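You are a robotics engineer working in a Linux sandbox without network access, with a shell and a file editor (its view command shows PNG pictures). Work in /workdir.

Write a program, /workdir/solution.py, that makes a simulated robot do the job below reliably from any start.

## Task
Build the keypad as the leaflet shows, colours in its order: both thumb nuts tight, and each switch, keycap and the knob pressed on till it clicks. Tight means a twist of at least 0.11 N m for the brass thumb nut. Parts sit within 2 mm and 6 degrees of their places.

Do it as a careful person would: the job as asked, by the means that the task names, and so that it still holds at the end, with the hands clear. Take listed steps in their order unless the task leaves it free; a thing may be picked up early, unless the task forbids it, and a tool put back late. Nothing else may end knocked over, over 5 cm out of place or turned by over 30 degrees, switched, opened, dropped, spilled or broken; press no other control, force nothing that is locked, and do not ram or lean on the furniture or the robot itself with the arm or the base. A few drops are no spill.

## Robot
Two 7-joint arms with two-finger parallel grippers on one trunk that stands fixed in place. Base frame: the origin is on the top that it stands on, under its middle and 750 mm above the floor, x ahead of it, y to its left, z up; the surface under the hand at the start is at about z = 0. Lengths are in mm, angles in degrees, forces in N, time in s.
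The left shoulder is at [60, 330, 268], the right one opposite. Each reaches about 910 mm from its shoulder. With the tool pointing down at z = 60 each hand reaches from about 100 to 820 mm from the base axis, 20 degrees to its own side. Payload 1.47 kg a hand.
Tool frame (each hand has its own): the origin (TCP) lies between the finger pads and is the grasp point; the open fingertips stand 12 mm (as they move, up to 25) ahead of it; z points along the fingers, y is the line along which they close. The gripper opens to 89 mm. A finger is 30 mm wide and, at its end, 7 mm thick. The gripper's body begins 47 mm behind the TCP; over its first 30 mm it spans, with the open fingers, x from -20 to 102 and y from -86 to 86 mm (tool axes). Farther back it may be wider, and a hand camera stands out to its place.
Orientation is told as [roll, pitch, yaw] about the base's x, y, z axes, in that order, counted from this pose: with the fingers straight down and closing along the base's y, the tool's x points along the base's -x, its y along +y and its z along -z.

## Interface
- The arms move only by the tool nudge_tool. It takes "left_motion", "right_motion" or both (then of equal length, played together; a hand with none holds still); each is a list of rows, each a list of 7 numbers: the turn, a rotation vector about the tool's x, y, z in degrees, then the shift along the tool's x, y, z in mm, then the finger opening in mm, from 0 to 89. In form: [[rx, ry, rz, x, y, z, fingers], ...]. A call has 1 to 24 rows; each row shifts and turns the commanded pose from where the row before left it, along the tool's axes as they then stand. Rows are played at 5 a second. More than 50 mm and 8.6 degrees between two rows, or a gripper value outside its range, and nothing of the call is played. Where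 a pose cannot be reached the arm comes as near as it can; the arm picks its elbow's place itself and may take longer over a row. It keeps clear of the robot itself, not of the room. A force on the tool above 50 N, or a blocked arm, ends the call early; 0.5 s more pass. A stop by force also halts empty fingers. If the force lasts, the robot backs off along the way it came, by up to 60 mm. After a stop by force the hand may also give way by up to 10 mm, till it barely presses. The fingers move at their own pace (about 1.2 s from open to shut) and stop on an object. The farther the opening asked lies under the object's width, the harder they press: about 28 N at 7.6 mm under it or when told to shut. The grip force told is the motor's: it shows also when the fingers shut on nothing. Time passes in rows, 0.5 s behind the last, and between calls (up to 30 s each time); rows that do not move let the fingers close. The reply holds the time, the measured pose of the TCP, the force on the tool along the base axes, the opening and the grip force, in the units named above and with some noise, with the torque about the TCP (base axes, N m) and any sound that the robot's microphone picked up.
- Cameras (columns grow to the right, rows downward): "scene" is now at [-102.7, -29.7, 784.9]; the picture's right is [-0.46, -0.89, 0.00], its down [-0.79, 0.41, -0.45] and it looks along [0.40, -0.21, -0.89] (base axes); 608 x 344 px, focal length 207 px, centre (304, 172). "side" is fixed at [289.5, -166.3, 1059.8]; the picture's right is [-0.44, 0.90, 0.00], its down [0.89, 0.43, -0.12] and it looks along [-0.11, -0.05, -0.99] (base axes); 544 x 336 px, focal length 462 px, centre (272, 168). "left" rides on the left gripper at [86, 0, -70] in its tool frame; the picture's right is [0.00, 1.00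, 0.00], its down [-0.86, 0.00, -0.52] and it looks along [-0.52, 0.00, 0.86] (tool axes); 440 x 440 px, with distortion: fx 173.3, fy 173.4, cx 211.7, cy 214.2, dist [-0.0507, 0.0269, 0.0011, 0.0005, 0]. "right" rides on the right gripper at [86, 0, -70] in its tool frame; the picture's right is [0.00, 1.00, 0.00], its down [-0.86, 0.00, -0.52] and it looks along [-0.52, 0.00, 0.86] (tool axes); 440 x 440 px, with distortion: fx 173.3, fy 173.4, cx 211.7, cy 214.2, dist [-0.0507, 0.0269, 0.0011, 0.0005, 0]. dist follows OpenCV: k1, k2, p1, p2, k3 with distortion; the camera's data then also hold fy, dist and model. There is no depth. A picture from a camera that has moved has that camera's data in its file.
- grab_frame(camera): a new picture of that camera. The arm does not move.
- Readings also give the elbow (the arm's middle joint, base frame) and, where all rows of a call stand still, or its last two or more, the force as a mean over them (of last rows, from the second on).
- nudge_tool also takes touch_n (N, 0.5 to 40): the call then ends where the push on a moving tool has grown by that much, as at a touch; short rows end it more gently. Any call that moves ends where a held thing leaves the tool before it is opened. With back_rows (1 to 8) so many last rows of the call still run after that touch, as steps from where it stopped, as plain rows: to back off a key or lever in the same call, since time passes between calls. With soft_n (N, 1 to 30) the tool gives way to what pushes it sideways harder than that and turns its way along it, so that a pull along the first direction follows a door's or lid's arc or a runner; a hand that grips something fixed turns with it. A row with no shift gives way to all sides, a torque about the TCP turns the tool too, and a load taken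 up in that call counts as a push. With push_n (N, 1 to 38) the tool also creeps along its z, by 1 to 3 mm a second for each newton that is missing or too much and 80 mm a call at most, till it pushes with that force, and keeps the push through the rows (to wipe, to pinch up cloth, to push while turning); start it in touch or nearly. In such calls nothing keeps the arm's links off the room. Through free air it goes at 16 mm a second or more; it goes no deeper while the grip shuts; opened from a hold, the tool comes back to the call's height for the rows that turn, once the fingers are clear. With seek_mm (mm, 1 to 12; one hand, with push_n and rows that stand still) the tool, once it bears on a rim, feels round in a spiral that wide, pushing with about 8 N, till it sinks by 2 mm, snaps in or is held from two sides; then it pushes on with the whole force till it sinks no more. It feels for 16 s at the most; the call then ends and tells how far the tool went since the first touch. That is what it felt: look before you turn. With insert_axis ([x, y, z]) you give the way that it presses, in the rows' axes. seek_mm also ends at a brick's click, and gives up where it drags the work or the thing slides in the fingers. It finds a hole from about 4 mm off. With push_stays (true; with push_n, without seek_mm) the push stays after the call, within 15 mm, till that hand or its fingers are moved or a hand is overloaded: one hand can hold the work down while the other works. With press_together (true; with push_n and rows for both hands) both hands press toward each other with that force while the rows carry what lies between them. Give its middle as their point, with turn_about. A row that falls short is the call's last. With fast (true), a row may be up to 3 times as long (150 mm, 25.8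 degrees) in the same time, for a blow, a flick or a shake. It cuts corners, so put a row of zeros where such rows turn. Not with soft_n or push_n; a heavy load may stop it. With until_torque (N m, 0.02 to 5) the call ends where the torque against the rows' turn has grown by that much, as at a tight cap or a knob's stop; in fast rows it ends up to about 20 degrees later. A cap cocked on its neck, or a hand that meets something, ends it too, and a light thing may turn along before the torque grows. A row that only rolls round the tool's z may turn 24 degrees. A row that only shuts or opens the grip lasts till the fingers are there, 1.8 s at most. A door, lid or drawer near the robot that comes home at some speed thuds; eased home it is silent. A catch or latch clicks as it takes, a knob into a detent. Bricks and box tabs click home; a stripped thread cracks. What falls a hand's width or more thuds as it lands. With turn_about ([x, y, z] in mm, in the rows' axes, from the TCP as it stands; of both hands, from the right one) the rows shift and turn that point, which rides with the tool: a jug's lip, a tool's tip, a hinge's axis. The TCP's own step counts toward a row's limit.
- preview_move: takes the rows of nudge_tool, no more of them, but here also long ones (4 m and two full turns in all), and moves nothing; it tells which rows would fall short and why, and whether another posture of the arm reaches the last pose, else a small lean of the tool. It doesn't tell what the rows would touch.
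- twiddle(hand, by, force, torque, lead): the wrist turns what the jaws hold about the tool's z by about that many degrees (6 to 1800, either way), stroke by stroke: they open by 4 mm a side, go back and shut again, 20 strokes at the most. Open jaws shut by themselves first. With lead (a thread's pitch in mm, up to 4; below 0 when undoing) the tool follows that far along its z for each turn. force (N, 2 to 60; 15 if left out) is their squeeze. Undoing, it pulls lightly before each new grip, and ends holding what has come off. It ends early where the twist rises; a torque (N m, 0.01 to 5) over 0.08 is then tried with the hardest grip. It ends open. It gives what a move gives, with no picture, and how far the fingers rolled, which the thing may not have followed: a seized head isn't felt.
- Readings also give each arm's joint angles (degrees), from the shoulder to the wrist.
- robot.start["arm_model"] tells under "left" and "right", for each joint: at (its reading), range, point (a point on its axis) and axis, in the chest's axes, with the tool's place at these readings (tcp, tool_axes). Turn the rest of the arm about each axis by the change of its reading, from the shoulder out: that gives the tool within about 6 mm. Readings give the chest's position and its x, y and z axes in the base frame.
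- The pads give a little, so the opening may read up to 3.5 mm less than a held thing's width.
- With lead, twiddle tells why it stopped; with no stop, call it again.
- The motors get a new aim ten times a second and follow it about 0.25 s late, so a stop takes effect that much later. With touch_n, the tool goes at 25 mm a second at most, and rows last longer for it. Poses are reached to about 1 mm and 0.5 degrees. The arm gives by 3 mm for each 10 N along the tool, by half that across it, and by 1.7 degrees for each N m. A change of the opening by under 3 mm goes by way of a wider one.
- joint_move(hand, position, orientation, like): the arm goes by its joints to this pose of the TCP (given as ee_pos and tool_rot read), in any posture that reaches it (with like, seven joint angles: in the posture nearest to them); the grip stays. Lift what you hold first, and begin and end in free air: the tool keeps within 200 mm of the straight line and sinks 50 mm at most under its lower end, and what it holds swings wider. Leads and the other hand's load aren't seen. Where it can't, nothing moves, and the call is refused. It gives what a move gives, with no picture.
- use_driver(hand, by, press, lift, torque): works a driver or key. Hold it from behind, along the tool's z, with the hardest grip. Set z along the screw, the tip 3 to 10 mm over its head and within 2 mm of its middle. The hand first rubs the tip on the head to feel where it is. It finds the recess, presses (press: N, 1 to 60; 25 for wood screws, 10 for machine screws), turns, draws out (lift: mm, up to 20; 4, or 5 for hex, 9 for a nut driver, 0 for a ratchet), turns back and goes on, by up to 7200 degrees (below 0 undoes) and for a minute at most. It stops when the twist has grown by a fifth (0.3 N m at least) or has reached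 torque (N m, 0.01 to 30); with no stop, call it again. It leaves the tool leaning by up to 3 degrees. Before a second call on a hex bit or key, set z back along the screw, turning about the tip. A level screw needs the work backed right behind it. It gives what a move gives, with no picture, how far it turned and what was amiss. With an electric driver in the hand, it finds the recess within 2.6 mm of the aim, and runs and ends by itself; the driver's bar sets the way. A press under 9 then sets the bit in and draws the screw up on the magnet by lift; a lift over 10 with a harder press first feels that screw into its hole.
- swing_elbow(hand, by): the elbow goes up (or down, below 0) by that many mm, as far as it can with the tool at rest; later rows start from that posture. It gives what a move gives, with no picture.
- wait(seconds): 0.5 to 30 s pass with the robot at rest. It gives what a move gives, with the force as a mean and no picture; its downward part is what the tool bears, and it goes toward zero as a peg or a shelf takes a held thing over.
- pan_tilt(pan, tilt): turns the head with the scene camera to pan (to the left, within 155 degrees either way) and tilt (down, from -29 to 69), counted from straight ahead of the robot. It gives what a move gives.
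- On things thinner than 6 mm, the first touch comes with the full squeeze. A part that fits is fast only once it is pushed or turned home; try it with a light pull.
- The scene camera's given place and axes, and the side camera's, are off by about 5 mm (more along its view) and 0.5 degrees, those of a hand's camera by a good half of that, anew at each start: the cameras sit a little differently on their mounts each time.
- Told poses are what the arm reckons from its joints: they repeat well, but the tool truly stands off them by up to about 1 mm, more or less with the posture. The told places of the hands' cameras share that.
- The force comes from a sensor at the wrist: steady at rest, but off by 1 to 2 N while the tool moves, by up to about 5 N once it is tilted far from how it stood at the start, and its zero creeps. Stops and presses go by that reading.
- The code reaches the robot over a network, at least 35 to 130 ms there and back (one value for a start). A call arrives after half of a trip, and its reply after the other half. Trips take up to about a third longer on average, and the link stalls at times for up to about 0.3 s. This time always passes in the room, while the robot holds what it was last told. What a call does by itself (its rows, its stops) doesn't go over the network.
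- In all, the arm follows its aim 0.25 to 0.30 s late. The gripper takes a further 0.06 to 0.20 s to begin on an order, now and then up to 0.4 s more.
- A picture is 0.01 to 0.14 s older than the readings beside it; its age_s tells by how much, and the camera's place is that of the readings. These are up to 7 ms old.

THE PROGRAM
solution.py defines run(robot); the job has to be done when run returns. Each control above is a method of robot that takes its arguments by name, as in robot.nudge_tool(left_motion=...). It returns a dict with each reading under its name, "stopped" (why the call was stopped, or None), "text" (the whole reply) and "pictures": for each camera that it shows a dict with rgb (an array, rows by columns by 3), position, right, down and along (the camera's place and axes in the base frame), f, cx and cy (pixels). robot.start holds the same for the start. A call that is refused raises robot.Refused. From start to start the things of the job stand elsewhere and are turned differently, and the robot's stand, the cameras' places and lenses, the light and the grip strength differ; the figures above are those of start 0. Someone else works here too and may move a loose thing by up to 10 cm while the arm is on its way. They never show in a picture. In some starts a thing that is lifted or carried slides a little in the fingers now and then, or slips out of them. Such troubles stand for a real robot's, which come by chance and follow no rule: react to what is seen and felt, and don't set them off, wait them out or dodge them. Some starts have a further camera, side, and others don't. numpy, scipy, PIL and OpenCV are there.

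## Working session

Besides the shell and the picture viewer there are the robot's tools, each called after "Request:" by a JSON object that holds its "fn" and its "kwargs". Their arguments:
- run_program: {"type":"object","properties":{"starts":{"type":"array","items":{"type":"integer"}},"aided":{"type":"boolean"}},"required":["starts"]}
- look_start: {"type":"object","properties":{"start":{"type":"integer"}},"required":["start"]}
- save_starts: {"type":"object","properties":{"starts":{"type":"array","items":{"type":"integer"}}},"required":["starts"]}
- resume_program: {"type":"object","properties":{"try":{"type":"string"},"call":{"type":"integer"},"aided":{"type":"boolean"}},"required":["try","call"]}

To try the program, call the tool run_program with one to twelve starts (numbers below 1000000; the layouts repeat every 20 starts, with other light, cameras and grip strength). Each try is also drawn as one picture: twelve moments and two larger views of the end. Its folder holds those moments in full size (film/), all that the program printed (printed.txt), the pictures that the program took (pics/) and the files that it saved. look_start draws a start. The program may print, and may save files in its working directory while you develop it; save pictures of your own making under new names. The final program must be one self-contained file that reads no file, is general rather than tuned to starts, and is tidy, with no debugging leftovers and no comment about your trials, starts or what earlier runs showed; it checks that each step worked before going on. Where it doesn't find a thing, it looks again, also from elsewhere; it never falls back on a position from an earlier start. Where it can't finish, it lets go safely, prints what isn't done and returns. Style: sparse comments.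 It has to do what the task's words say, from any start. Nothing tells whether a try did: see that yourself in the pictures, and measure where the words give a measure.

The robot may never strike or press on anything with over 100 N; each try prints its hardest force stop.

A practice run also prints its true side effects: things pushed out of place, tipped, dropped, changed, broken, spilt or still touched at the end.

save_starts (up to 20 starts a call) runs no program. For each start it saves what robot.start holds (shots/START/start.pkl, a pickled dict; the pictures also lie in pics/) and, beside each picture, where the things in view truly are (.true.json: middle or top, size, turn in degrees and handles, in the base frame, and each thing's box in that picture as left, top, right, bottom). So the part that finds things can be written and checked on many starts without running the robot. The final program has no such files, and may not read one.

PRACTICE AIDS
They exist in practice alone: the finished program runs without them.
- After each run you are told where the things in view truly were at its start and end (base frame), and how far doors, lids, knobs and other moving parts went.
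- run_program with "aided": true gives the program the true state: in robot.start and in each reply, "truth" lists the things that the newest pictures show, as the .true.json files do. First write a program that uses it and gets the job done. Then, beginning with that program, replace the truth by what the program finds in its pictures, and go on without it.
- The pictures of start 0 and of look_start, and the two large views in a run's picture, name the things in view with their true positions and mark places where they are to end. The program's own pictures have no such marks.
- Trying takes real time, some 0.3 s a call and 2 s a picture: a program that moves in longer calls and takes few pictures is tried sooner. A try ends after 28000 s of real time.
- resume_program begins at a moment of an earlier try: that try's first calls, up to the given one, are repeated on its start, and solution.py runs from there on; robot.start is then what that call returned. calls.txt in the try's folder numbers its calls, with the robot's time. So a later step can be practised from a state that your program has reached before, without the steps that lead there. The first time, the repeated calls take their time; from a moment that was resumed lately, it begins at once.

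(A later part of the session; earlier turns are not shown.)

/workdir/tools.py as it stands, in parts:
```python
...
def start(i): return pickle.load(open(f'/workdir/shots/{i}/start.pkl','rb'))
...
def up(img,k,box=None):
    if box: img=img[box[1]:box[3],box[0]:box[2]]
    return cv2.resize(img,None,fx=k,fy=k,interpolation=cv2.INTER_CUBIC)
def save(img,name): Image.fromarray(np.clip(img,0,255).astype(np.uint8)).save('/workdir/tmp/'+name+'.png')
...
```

View /workdir/tmp/a.png

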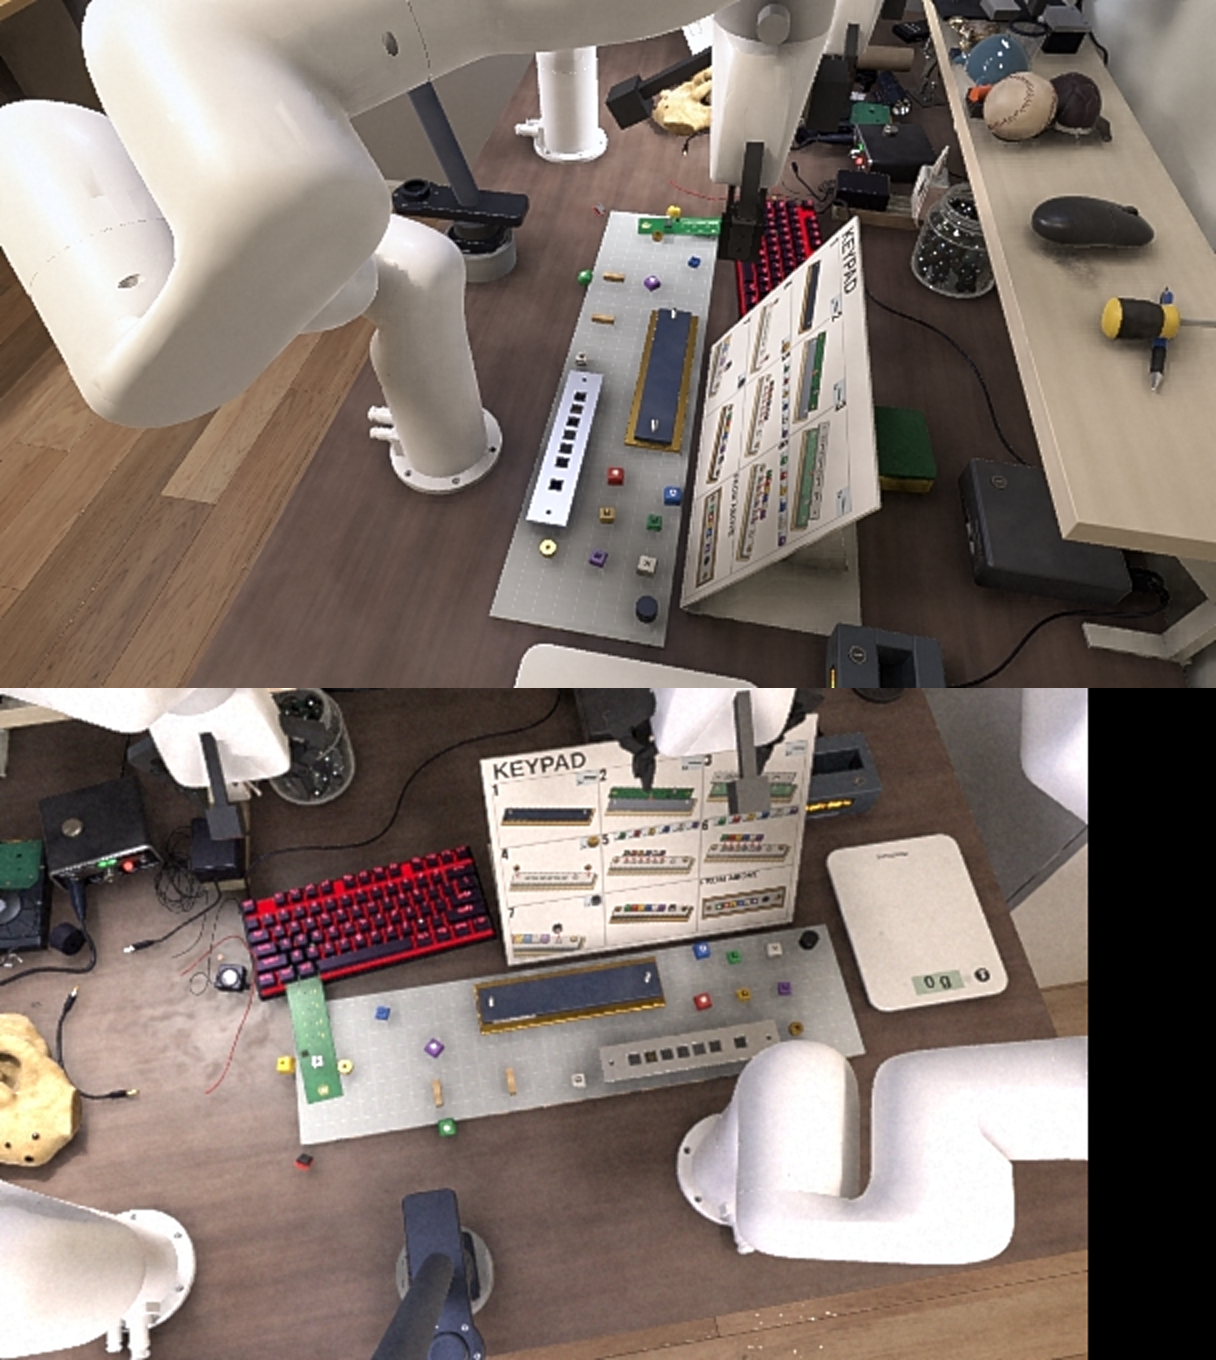

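View /workdir/tmp/b.png

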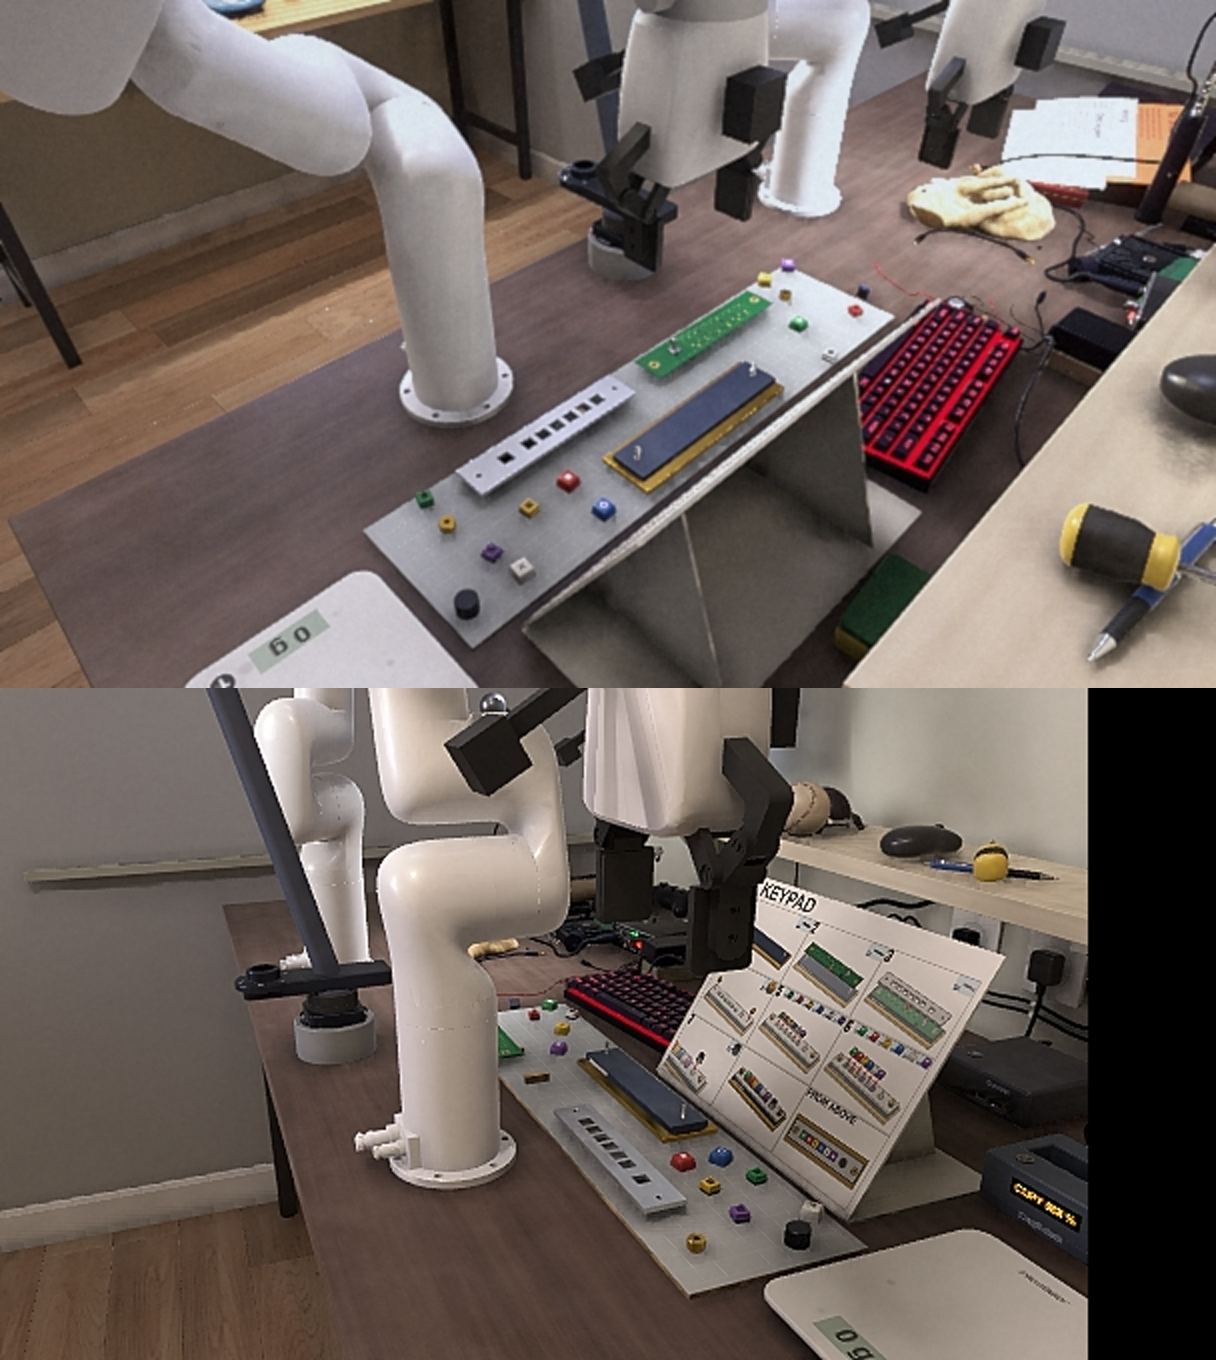

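```bash
cd /workdir; mkdir -p exp; cat > exp/base.py <<'E'
import time, pickle
import numpy as np, cv2
from scipy.spatial.transform import Rotation as Rot
np.set_printoptions(precision=2, suppress=True, linewidth=160)
R0 = np.diag([-1., 1., -1.])
def rpy(r, p, y): return Rot.from_euler('xyz', [r, p, y], degrees=True).as_matrix() @ R0
def down(y): return rpy(0, 0, y)
def rv(v): return Rot.from_rotvec(v, degrees=True).as_matrix()
def vec(R): return Rot.from_matrix(R).as_rotvec(degrees=True)
class Arm:
    def __init__(s, robot, side):
        s.r, s.side = robot, side
        s.take(robot.start); s.grip = min(89., s.width)
        s.cp, s.cR = s.p.copy(), s.R.copy()
    def take(s, o):
        s.o = o; k = s.side + '_'
        s.p = np.array(o[k + 'ee_pos'], float); s.R = rpy(*o[k + 'tool_rot'])
        s.F = np.array(o[k + 'wrist_force'], float); s.T = np.array(o[k + 'torque'], float)
        s.width = o[k + 'gripper_width']; s.gf = o[k + 'grip_force']; s.q = np.array(o[k + 'joint angles'])
        return o
    def show(s, tag=''):
        o = s.o; k = s.side + '_'
        extra = [l for l in o['text'].split('\n') if not l.startswith(('left_', 'right_', 'chest', 'clock', 'head', 'pictures'))]
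        print(tag, 't', o['clock'], 'p', s.p, 'rot', o[k + 'tool_rot'], 'F', s.F, 'T', s.T, 'w', s.width, s.gf, 'q', s.q.round().astype(int), o['stopped'] or '', extra or '')
    def rows(s, rows, **kw):
        return s.take(s.r.nudge_tool(**{s.side + '_motion': [[float(x) for x in r] for r in rows]}, **kw))
    def go(s, p=None, R=None, grip=None, step=35., turn=8., hold=0, **kw):
        p = s.p if p is None else np.array(p, float); R = s.R if R is None else R
        if grip is not None: s.grip = grip
        p0, Ra = s.p, s.R
        w = vec(Ra.T @ R); n = max(1, int(np.ceil(max(np.linalg.norm(p - p0) / step, np.linalg.norm(w) / turn))))
        rows = [[*(w / n), *((Ra @ rv(w * i / n)).T @ (p - p0) / n), s.grip] for i in range(n)] + [[0] * 6 + [s.grip]] * hold
        for i in range(0, len(rows), 24):
            o = s.rows(rows[i:i + 24], **kw)
            if o['stopped']: break
        return o
    def pic(s, cam=None):
        cam = cam or s.side
        return s.take(s.r.grab_frame(camera=cam))['pictures'][cam]
    def jm(s, p, rot, like=None):
        kw = {} if like is None else {'like': list(map(float, like))}
        return s.take(s.r.joint_move(hand=s.side, position=[float(x) for x in p], orientation=[float(x) for x in rot], **kw))
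def tr(o, name):
    return [(t['centre'], t['yaw'], t['tilt'], t['foot_top_z']) for t in o.get('truth', []) if name in t['name']]
E
cat > exp/e1.py <<'E'
def run(robot):
    print(type(robot.start.get('truth')), str(robot.start.get('truth'))[:600])
    print([m for m in dir(robot) if not m.startswith('_')])
    a = Arm(robot, 'right')
    t=time.time()
    o = a.go([200, -600, 320], down(0)); a.show(); print(o.keys(), list(o['pictures']), time.time()-t); print(o['text'])
    o = a.go([270, -500, 300], down(90)); a.show(); a.pic()
    o = a.go([270, -300, 250], down(90)); a.show(); a.pic()
    o = a.go([270, -300, 120], down(90)); a.show(); a.pic()
    o = a.go([290, -330, 70], down(90), grip=30); a.show(); a.pic()
    o = a.go([290, -180, 70], down(90), grip=30); a.show(); a.pic()
    o = a.go([199, -180, 70], down(90), grip=30); a.show(); a.pic()
    o = a.go([199, -100, 70], down(90), grip=30); a.show(); a.pic()
    o = a.go([260, -60, 50], down(90), grip=30); a.show(); a.pic()
    o = a.go([290, 50, 50], down(90), grip=30); a.show(); a.pic()
    o = a.go([220, -100, 100], down(90), grip=30); a.show();
    o = a.go([199, -350, 100], down(90), grip=30); a.show(); a.pic()
    o = a.go([280, -500, 60], down(90), grip=30); a.show(); a.pic()
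    o = a.go([280, -450, 150], down(90), grip=89); a.show()
    o = a.go([300, -450, 150], down(0)); a.show(); a.pic()
    o = a.go([320, -400, 120], down(0)); a.show(); a.pic()
    o = a.go([320, -400, 260], down(0)); a.show(); a.pic()
    a.pic('scene'); a.pic('side')
E
cat > mk.sh <<'E'
#!/bin/bash
cat exp/base.py "$@" > solution.py; python3 -m py_compile solution.py
E
chmod +x mk.sh; ./mk.sh exp/e1.py
```

```text
(no output)
```

Request:
{"fn": "run_program", "kwargs": {"starts": [0], "aided": true}}

```text
start 0: the program crashed; ended at 5 s after 3 calls; force stops 0; side effects: none; picture: runs/003_start0/film.png
truly, at the start (base frame, mm): circuit board middle [199.0, -160.0, 26.0], turned -90.0 degrees; switch plate middle [199.0, -410.0, 19.0], turned -90.0 degrees; brass thumb nut middle [175.0, 0.0, 12.0], turned -63.0 degrees; brass thumb nut middle [201.0, -565.0, 12.0], turned -90.0 degrees; green key switch middle [309.0, -490.0, 14.0], turned -86.0 degrees; green keycap middle [276.0, -83.0, 12.0], turned 24.0 degrees; red key switch middle [242.0, -92.0, 14.0], turned 170.0 degrees; red keycap middle [248.0, -432.0, 12.0], turned 23.0 degrees; yellow key switch middle [259.0, -490.0, 14.0], turned -81.0 degrees; yellow keycap middle [262.0, 36.0, 12.0], turned 127.0 degrees; blue key switch middle [310.0, -120.0, 14.0], turned 56.0 degrees; blue keycap middle [319.0, -421.0, 12.0], turned 42.0 degrees; white key switch middle [306.0, 12.0, 14.0], turned -25.0 degrees; white keycap middle [309.0, -540.0, 12.0], turned -96.0 degrees; purple key switch middle [259.0, -540.0, 14.0], turned -100.0 degrees; purple keycap middle [217.0, -28.0, 12.0], turned -18.0 degrees
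truly, at the end (base frame, mm): circuit board middle [199.0, -160.0, 26.0], turned -90.0 degrees; switch plate middle [199.0, -410.0, 19.0], turned -90.0 degrees; brass thumb nut middle [175.0, 0.0, 12.0], turned -63.0 degrees; brass thumb nut middle [201.0, -565.0, 12.0], turned -90.0 degrees; green key switch middle [309.0, -490.0, 14.0], turned -86.0 degrees; green keycap middle [276.0, -83.0, 12.0], turned 24.0 degrees; red key switch middle [242.0, -92.0, 14.0], turned 170.0 degrees; red keycap middle [248.0, -432.0, 12.0], turned 23.0 degrees; yellow key switch middle [259.0, -490.0, 14.0], turned -81.0 degrees; yellow keycap middle [262.0, 36.0, 12.0], turned 127.0 degrees; blue key switch middle [310.0, -120.0, 14.0], turned 56.0 degrees; blue keycap middle [319.0, -421.0, 12.0], turned 42.0 degrees; white key switch middle [306.0, 12.0, 14.0], turned -25.0 degrees; white keycap middle [309.0, -540.0, 12.0], turned -96.0 degrees; purple key switch middle [259.0, -540.0, 14.0], turned -100.0 degrees; purple keycap middle [217.0, -28.0, 12.0], turned -18.0 degrees
 -90.0, 'tilt': 0, 'foot_top_z': [6.0, 17.0]}, {'name': 'green key switch', 'centre
['Refused', 'start']
 t 1.9 p [ 200.5 -599.7  320.3] rot [-0.1, 0.1, 0.0] F [ 0.5 -0.3  0.1] T [0.03 0.04 0.  ] w 88.9 0.1 q [-76 -35  10 133   6  82 111]  ["right joints allow a turn about the tool's z of: [120.0, -360.0]"]
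dict_keys(['stopped', 'text', 'clock', 'left_ee_pos', 'left_tool_rot', 'left_wrist_force', 'left_torque', 'left_gripper_width', 'left_grip_force', 'left_joint angles', 'left_elbow', 'right_ee_pos', 'right_tool_rot', 'right_wrist_force', 'right_torque', 'right_gripper_width', 'right_grip_force', 'right_joint angles', 'right_elbow', "right joints allow a turn about the tool's z of", 'chest position', 'chest axes', 'head pan, tilt', 'truth', 'pictures']) [] 2.049713373184204
clock: 1.9
left_ee_pos: [463.0, -12.6, 347.0]
left_tool_rot: [0.0, 0.0, 0.0]
left_wrist_force: [0.0, 0.2, -0.1]
left_torque: [-0.02, 0.01, 0.0]
left_gripper_width: 88.9
left_grip_force: 0.1
left_joint angles: [31.3, 10.6, 10.4, 84.6, -2.0, 85.0, -138.3]
left_elbow: [145.0, 268.1, 547.1]
right_ee_pos: [200.5, -599.7, 320.3]
right_tool_rot: [-0.1, 0.1, 0.0]
right_wrist_force: [0.5, -0.3, 0.1]
right_torque: [0.03, 0.04, 0.0]
right_gripper_width: 88.9
right_grip_force: 0.1
right_joint angles: [-76.5, -35.1, 10.4, 132.6, 5.9, 82.1, 111.2]
right_elbow: [40.0, -205.0, 537.0]
right joints allow a turn about the tool's z of: [120.0, -360.0]
chest position: [0.0, -0.2, 267.9]
chest axes: [[1.0, 0.0001, 0.0], [-0.0001, 1.0, 0.0], [0.0, 0.0, 1.0]]
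head pan, tilt: [-27.5, 63.1]
 t 4.9 p [ 270.  -500.1  299.9] rot [0.2, -0.1, 90.2] F [-0.6  0.  -0.1] T [ 0.   -0.09  0.  ] w 88.9 0.1 q [-47 -42   6 140   4  82  46]  ["right joints allow a turn about the tool's z of: [210.0, -320.0]"]
Traceback (most recent call last):
  File "solution.py", line 51, in run
    o = a.go([270, -500, 300], down(90)); a.show(); a.pic()
                                                    ~~~~~^^
  File "solution.py", line 39, in pic
    return s.take(s.r.grab_frame(camera=cam))['pictures'][cam]
           ~~~~~~^^^^^^^^^^^^^^^^^^^^^^^^^^^^
  File "solution.py", line 17, in take
    s.p = np.array(o[k + 'ee_pos'], float); s.R = rpy(*o[k + 'tool_rot'])
                   ~^^^^^^^^^^^^^^
KeyError: 'right_ee_pos'
```

```bash
cd /workdir; python3 - <<'E'
s=open('exp/base.py').read()
s=s.replace("        return s.take(s.r.grab_frame(camera=cam))['pictures'][cam]","        s.g = s.r.grab_frame(camera=cam)\n        return s.g['pictures'][cam]")
s=s.replace("('left_', 'right_', 'chest'","('left', 'right', 'chest'")
open('exp/base.py','w').write(s)
s=open('exp/e1.py').read()
s=s.replace("a.pic('scene'); a.pic('side')","a.pic('scene'); a.pic('side'); print(a.g.keys(), a.g['text'])")
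open('exp/e1.py','w').write(s)
E
./mk.sh exp/e1.py
```

```text
(no output)
```

Request:
{"fn": "run_program", "kwargs": {"starts": [0], "aided": true}}

```text
start 0: the program ran to its end; ended at 32 s after 33 calls; force stops 0; side effects: none; picture: runs/004_start0/film.png
truly, at the start (base frame, mm): circuit board middle [199.0, -160.0, 26.0], turned -90.0 degrees; switch plate middle [199.0, -410.0, 19.0], turned -90.0 degrees; brass thumb nut middle [175.0, 0.0, 12.0], turned -63.0 degrees; brass thumb nut middle [201.0, -565.0, 12.0], turned -90.0 degrees; green key switch middle [309.0, -490.0, 14.0], turned -86.0 degrees; green keycap middle [276.0, -83.0, 12.0], turned 24.0 degrees; red key switch middle [242.0, -92.0, 14.0], turned 170.0 degrees; red keycap middle [248.0, -432.0, 12.0], turned 23.0 degrees; yellow key switch middle [259.0, -490.0, 14.0], turned -81.0 degrees; yellow keycap middle [262.0, 36.0, 12.0], turned 127.0 degrees; blue key switch middle [310.0, -120.0, 14.0], turned 56.0 degrees; blue keycap middle [319.0, -421.0, 12.0], turned 42.0 degrees; white key switch middle [306.0, 12.0, 14.0], turned -25.0 degrees; white keycap middle [309.0, -540.0, 12.0], turned -96.0 degrees; purple key switch middle [259.0, -540.0, 14.0], turned -100.0 degrees; purple keycap middle [217.0, -28.0, 12.0], turned -18.0 degrees
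truly, at the end (base frame, mm): circuit board middle [199.0, -160.0, 26.0], turned -90.0 degrees; switch plate middle [199.0, -410.0, 19.0], turned -90.0 degrees; brass thumb nut middle [175.0, 0.0, 12.0], turned -63.0 degrees; brass thumb nut middle [201.0, -565.0, 12.0], turned -90.0 degrees; green key switch middle [309.0, -490.0, 14.0], turned -86.0 degrees; green keycap middle [276.0, -83.0, 12.0], turned 24.0 degrees; red key switch middle [242.0, -92.0, 14.0], turned 170.0 degrees; red keycap middle [248.0, -432.0, 12.0], turned 23.0 degrees; yellow key switch middle [259.0, -490.0, 14.0], turned -81.0 degrees; yellow keycap middle [262.0, 36.0, 12.0], turned 127.0 degrees; blue key switch middle [310.0, -120.0, 14.0], turned 56.0 degrees; blue keycap middle [319.0, -421.0, 12.0], turned 42.0 degrees; white key switch middle [306.0, 12.0, 14.0], turned -25.0 degrees; white keycap middle [309.0, -540.0, 12.0], turned -96.0 degrees; purple key switch middle [259.0, -540.0, 14.0], turned -100.0 degrees; purple keycap middle [217.0, -28.0, 12.0], turned -18.0 degrees
0, -205.1, 537.1]
right joints allow a turn about the tool's z of: [120.0, -360.0]
chest position: [0.0, -0.2, 267.9]
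chest axes: [[1.0, 0.0, 0.0], [0.0, 1.0, 0.0], [0.0, 0.0, 1.0]]
head pan, tilt: [-27.5, 63.1]
 t 4.9 p [ 269.9 -500.1  300.1] rot [0.2, -0.1, 90.3] F [-0.2  0.2  0.2] T [-0.03 -0.02 -0.01] w 88.9 0.2 q [-47 -42   6 140   4  82  46]  
 t 6.9 p [ 270.9 -300.5  248.9] rot [-0.1, -0.1, 89.5] F [ 0.1 -0.1  0.6] T [0.   0.02 0.  ] w 88.9 0.1 q [-34 -65  28 154  25  88  68]  
 t 8.4 p [ 270.4 -300.3  121.3] rot [0.1, 0.3, 90.1] F [-0.1  0.1  0.5] T [-0.01 -0.02 -0.01] w 88.9 0.1 q [-28 -61  42 172  39  67  68]  
 t 10.1 p [ 289.8 -329.6   69.3] rot [-0.2, -0.3, 90.2] F [0.  0.  0.2] T [0.   0.01 0.  ] w 29.5 0.0 q [-31 -39  41 174  38  44  64]  
 t 12.0 p [ 290.4 -180.4   69.6] rot [0.1, 0.1, 90.0] F [ 0.1 -0.2  0.2] T [0.02 0.01 0.  ] w 29.5 0.2 q [-18 -34  59 164  44  44  92]  
 t 14.0 p [ 199.3 -180.2   70. ] rot [-0.1, 0.1, 90.0] F [-0.1 -0.3  0.2] T [ 0.05 -0.01 -0.01] w 29.5 0.1 q [ 29 -44  28 179  27  45 120]  
 t 15.3 p [199.1 -99.6  70.8] rot [0.0, 0.0, 89.9] F [-0.3 -0.3  0.4] T [ 0.05 -0.04  0.  ] w 29.5 0.0 q [ 27 -26  38 167  27  37 130]  
 t 16.6 p [260.2 -59.8  49.2] rot [0.2, -0.1, 89.9] F [0.  0.2 0.6] T [-0.02  0.01  0.  ] w 29.5 0.0 q [ 11  -5  44 156   8  28 138]  
 t 18.1 p [289.9  50.   50.3] rot [0.0, 0.0, 89.9] F [0.1 0.1 0.5] T [-0.01  0.01  0.  ] w 29.5 0.0 q [ 18  17  40 134 -19  35 163]  
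 t 19.8 p [ 220.2 -100.3   99.3] rot [-0.2, -0.1, 89.9] F [0.2 0.  0.2] T [ 0.01  0.04 -0.01] w 29.5 0.1 q [ 22 -31  37 164  26  44 126]  
 t 22.9 p [ 199.9 -349.2  101.7] rot [-0.1, -0.2, 90.3] F [0.5 0.4 0.1] T [-0.07  0.07  0.  ] w 29.5 0.1 q [  40 -116  -59  181  -58  115  131]  
 t 24.8 p [ 280.6 -501.4   59.8] rot [0.2, 0.2, 90.3] F [0.2 0.2 0. ] T [-0.04  0.03  0.  ] w 29.5 0.0 q [ 38 -93 -81 159 -83  97 107]  
 t 26.1 p [ 279.4 -449.3  150.2] rot [-0.2, 0.0, 89.6] F [ 0.3 -0.1 -0.3] T [ 0.02  0.04 -0.01] w 88.9 0.1 q [ 46 -91 -59 158 -61 102 117]  
 t 29.3 p [ 300.  -450.3  149.8] rot [-0.1, 0.3, 0.1] F [-0.6 -0.4  0.1] T [ 0.05 -0.08 -0.01] w 88.9 0.1 q [  8 -42 -35 161 -27  59 175]  
 t 30.5 p [ 320.  -399.8  120.4] rot [-0.1, 0.1, 0.0] F [-0.2  0.3  0.3] T [-0.04 -0.03  0.  ] w 88.9 0.1 q [  2 -33 -18 164 -14  48 175]  
 t 32.0 p [ 319.4 -400.6  260.1] rot [-0.2, -0.4, 0.0] F [-0.1 -0.1 -0.1] T [ 0.03 -0.01  0.  ] w 88.9 0.0 q [-15 -43   0 148   0  75 165]  
dict_keys(['stopped', 'text', 'taken', 'truth', 'pictures']) taken
```

```bash
cd /workdir; ls runs/004_start0 runs/004_start0/pics; head -c 900 runs/004_start0/printed.txt; cat runs/004_start0/calls.txt | head -8; cat >> tools.py <<'E'
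def load(path):
    p=json.load(open(path.replace('.png','.json')))
    for k in ('position','right','down','along','dist'):
        if k in p: p[k]=np.array(p[k],float)
    p['rgb']=np.array(Image.open(path).convert('RGB'))
    p['name']=path.split('/')[-1]
    return p
def pics(run,cam=''):
    import os
    d=glob.glob(f'/workdir/runs/{int(run):03d}_*')[0]
    return [load(f) for f in sorted(glob.glob(d+f'/pics/*{cam}.png'))]
def sheet(ims,cols,name,labels=None):
    h=max(i.shape[0] for i in ims); w=max(i.shape[1] for i in ims)
    rows=-(-len(ims)//cols); out=np.zeros((rows*h,cols*w,3),np.uint8)
    for n,i in enumerate(ims):
        i=np.ascontiguousarray(np.clip(i,0,255).astype(np.uint8))
        if i.ndim==2: i=np.dstack([i]*3)
        if labels: cv2.putText(i,str(labels[n]),(3,14),0,0.45,(255,255,0),1)
        out[n//cols*h:n//cols*h+i.shape[0],n%cols*w:n%cols*w+i.shape[1]]=i
    save(out,name)
E
python3 -c "
from tools import *
P=pics(4,'right')
sheet([p['rgb'] for p in P],4,'a',[p['name'] for p in P])"
```

```text
runs/004_start0:
calls.txt
film
film.png
pics
printed.txt
solution.py

runs/004_start0/pics:
000_left.json
000_left.png
000_right.json
000_right.png
000_scene.json
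000_scene.png
000_side.json
000_side.png
003_right.json
003_right.png
006_right.json
006_right.png
008_right.json
008_right.png
010_right.json
010_right.png
013_right.json
013_right.png
015_right.json
015_right.png
017_right.json
017_right.png
019_right.json
019_right.png
022_right.json
022_right.png
025_right.json
025_right.png
028_right.json
028_right.png
031_right.json
031_right.png
034_right.json
034_right.png
036_right.json
036_right.png
037_scene.json
037_scene.png
038_side.json
038_side.png
<class 'list'> [{'name': 'circuit board', 'centre': [199.0, -160.0, 26.0], 'size': [210.0, 42.0, 21.0], 'yaw': -90.0, 'tilt': 0, 'foot_top_z': [16.0, 37.0]}, {'name': 'switch plate', 'centre': [199.0, -410.0, 19.0], 'size': [210.0, 42.0, 5.0], 'yaw': -90.0, 'tilt': 0, 'foot_top_z': [16.0, 21.0]}, {'name': 'brass thumb nut', 'centre': [175.0, 0.0, 12.0], 'size': [16.0, 16.0, 11.0], 'yaw': -63.0, 'tilt': 0, 'foot_top_z': [6.0, 17.0]}, {'name': 'brass thumb nut', 'centre': [201.0, -565.0, 12.0], 'size': [16.0, 16.0, 11.0], 'yaw': -90.0, 'tilt': 0, 'foot_top_z': [6.0, 17.0]}, {'name': 'green key switch', 'centre
['Refused', 'start']
 t 1.8 p [ 200.5 -599.6  320.5] rot [-0.1, 0.1, 0.0] F [0.3 0.  0.3] T [0.   0.03 0.  ] w 88.9 0.1 q [-77 -35  10 132   6  82 111]  
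dict_keys(['stopped', 'text', 'clock', 'left_ee_pos', 'left_tool_rot', 'left_wrist_force', 'left_torque', 'left_gripper_width', 'l1 1.8 s nudge_tool
2 4.9 s nudge_tool
3 4.9 s grab_frame
4 6.9 s nudge_tool
5 7.0 s grab_frame
6 8.4 s nudge_tool
7 8.5 s grab_frame
8 10.1 s nudge_tool
```

View /workdir/tmp/a.png

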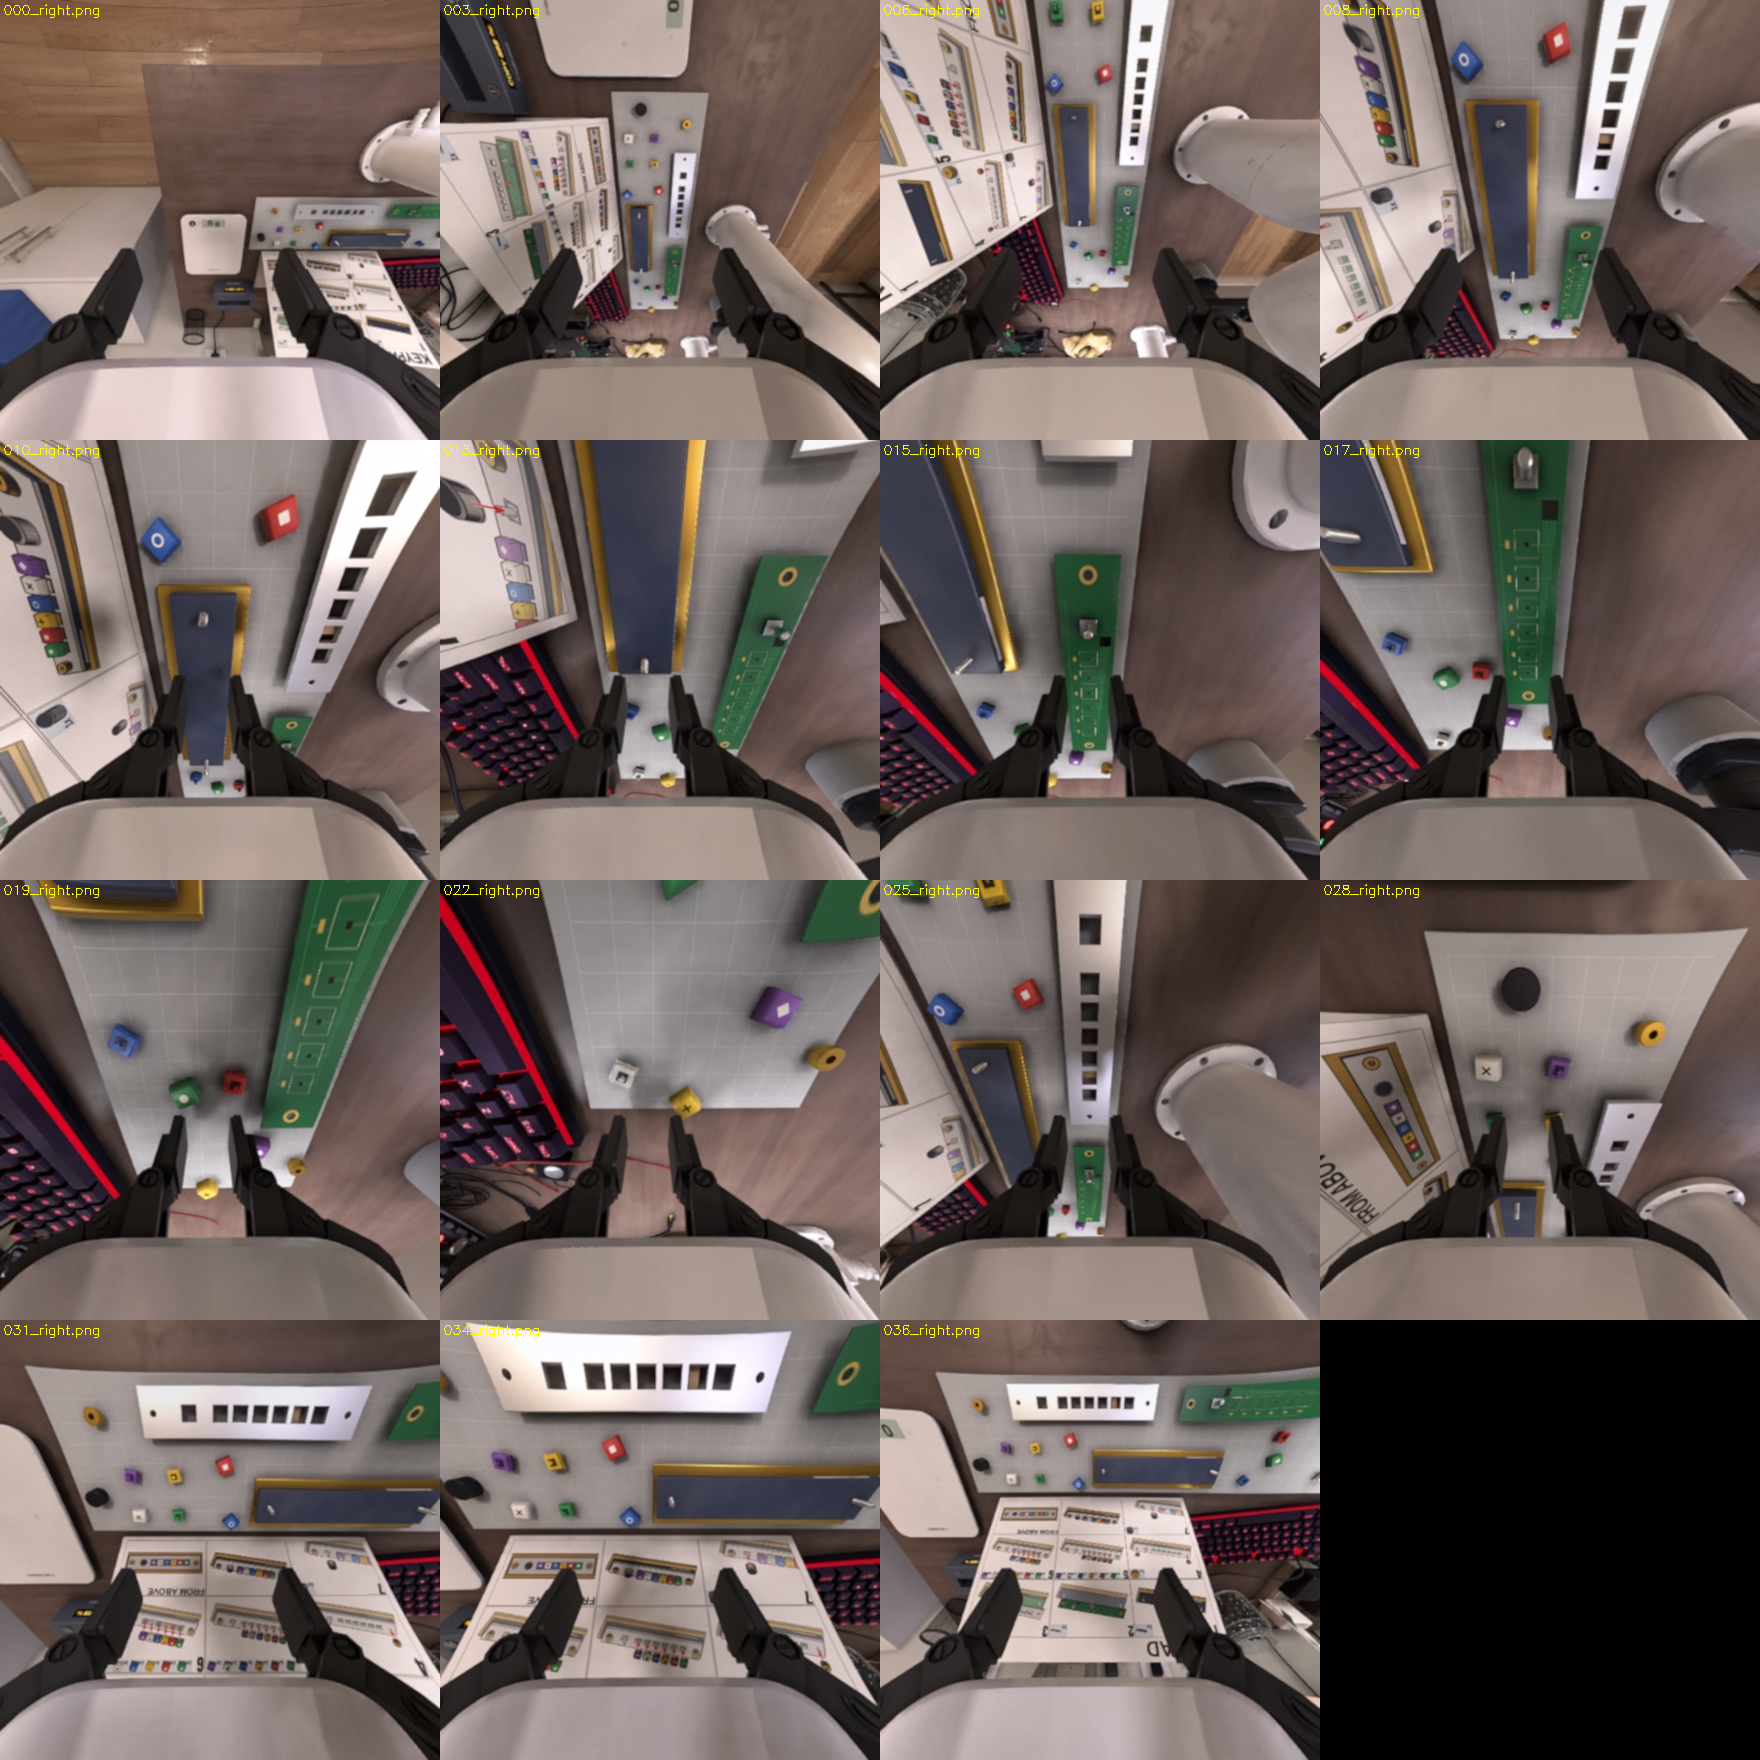

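```bash
cd /workdir; cat > kin.py <<'E'
import numpy as np
from scipy.spatial.transform import Rotation as Rot
from tools import start
M=start(0)['arm_model']
def fk(side,q):
    m=M[side]; R=np.eye(3); t=np.zeros(3); pts=[]
    for a,p,q0,qi in zip(m['axis'],m['point'],m['at'],q):
        a=np.array(a);p=np.array(p)
        pts.append(R@p+t+[0,0,268])
        r=Rot.from_rotvec(a/np.linalg.norm(a)*(qi-q0),degrees=True).as_matrix()
        t=t+R@(p-r@p); R=R@r
    return R@m['tcp']+t+[0,0,268], R@np.array(m['tool_axes']).T, np.array(pts)
if __name__=='__main__':
    for s in('left','right'):
        print(*[np.round(x,2) for x in fk(s,[0]*7)],sep='\n')
    print(fk('right',[40,-116,-59,181,-58,115,131])[:2])
E
python3 kin.py; python3 -c "
from tools import *
from scipy.optimize import least_squares
P={p['name'][:3]:p for p in pics(4,'right')}
sheet([up(P[k]['rgb'],2) for k in ('003','036','006','034')],2,'a')"
```

```text
[ -41.12  329.98 1150.27]
[[-1.  0. -0.]
 [-0. -1. -0.]
 [-0. -0.  1.]]
[[  60.    330.    268.  ]
 [  60.    330.    268.  ]
 [  59.99  330.02  561.01]
 [ 112.48  330.    561.01]
 [  34.95  330.02  903.54]
 [  34.95  330.02  903.54]
 [ -41.08  329.98 1000.47]]
[ -41.1  -329.98 1150.35]
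[[-1.  0. -0.]
 [-0. -1. -0.]
 [-0. -0.  1.]]
[[  60.   -330.    268.  ]
 [  60.   -330.    268.  ]
 [  60.01 -329.97  560.99]
 [ 112.5  -330.01  561.06]
 [  34.96 -330.05  903.57]
 [  34.96 -330.05  903.57]
 [ -41.01 -330.   1000.55]]
(array([ 199.06318729, -346.97334667,  101.53023756]), array([[ 3.50449723e-03, -9.99993830e-01,  3.71011789e-04],
       [-9.99914006e-01, -3.49955270e-03,  1.25405284e-02],
       [-1.26391841e-02, -4.14888378e-04, -9.99921336e-01]]))
```

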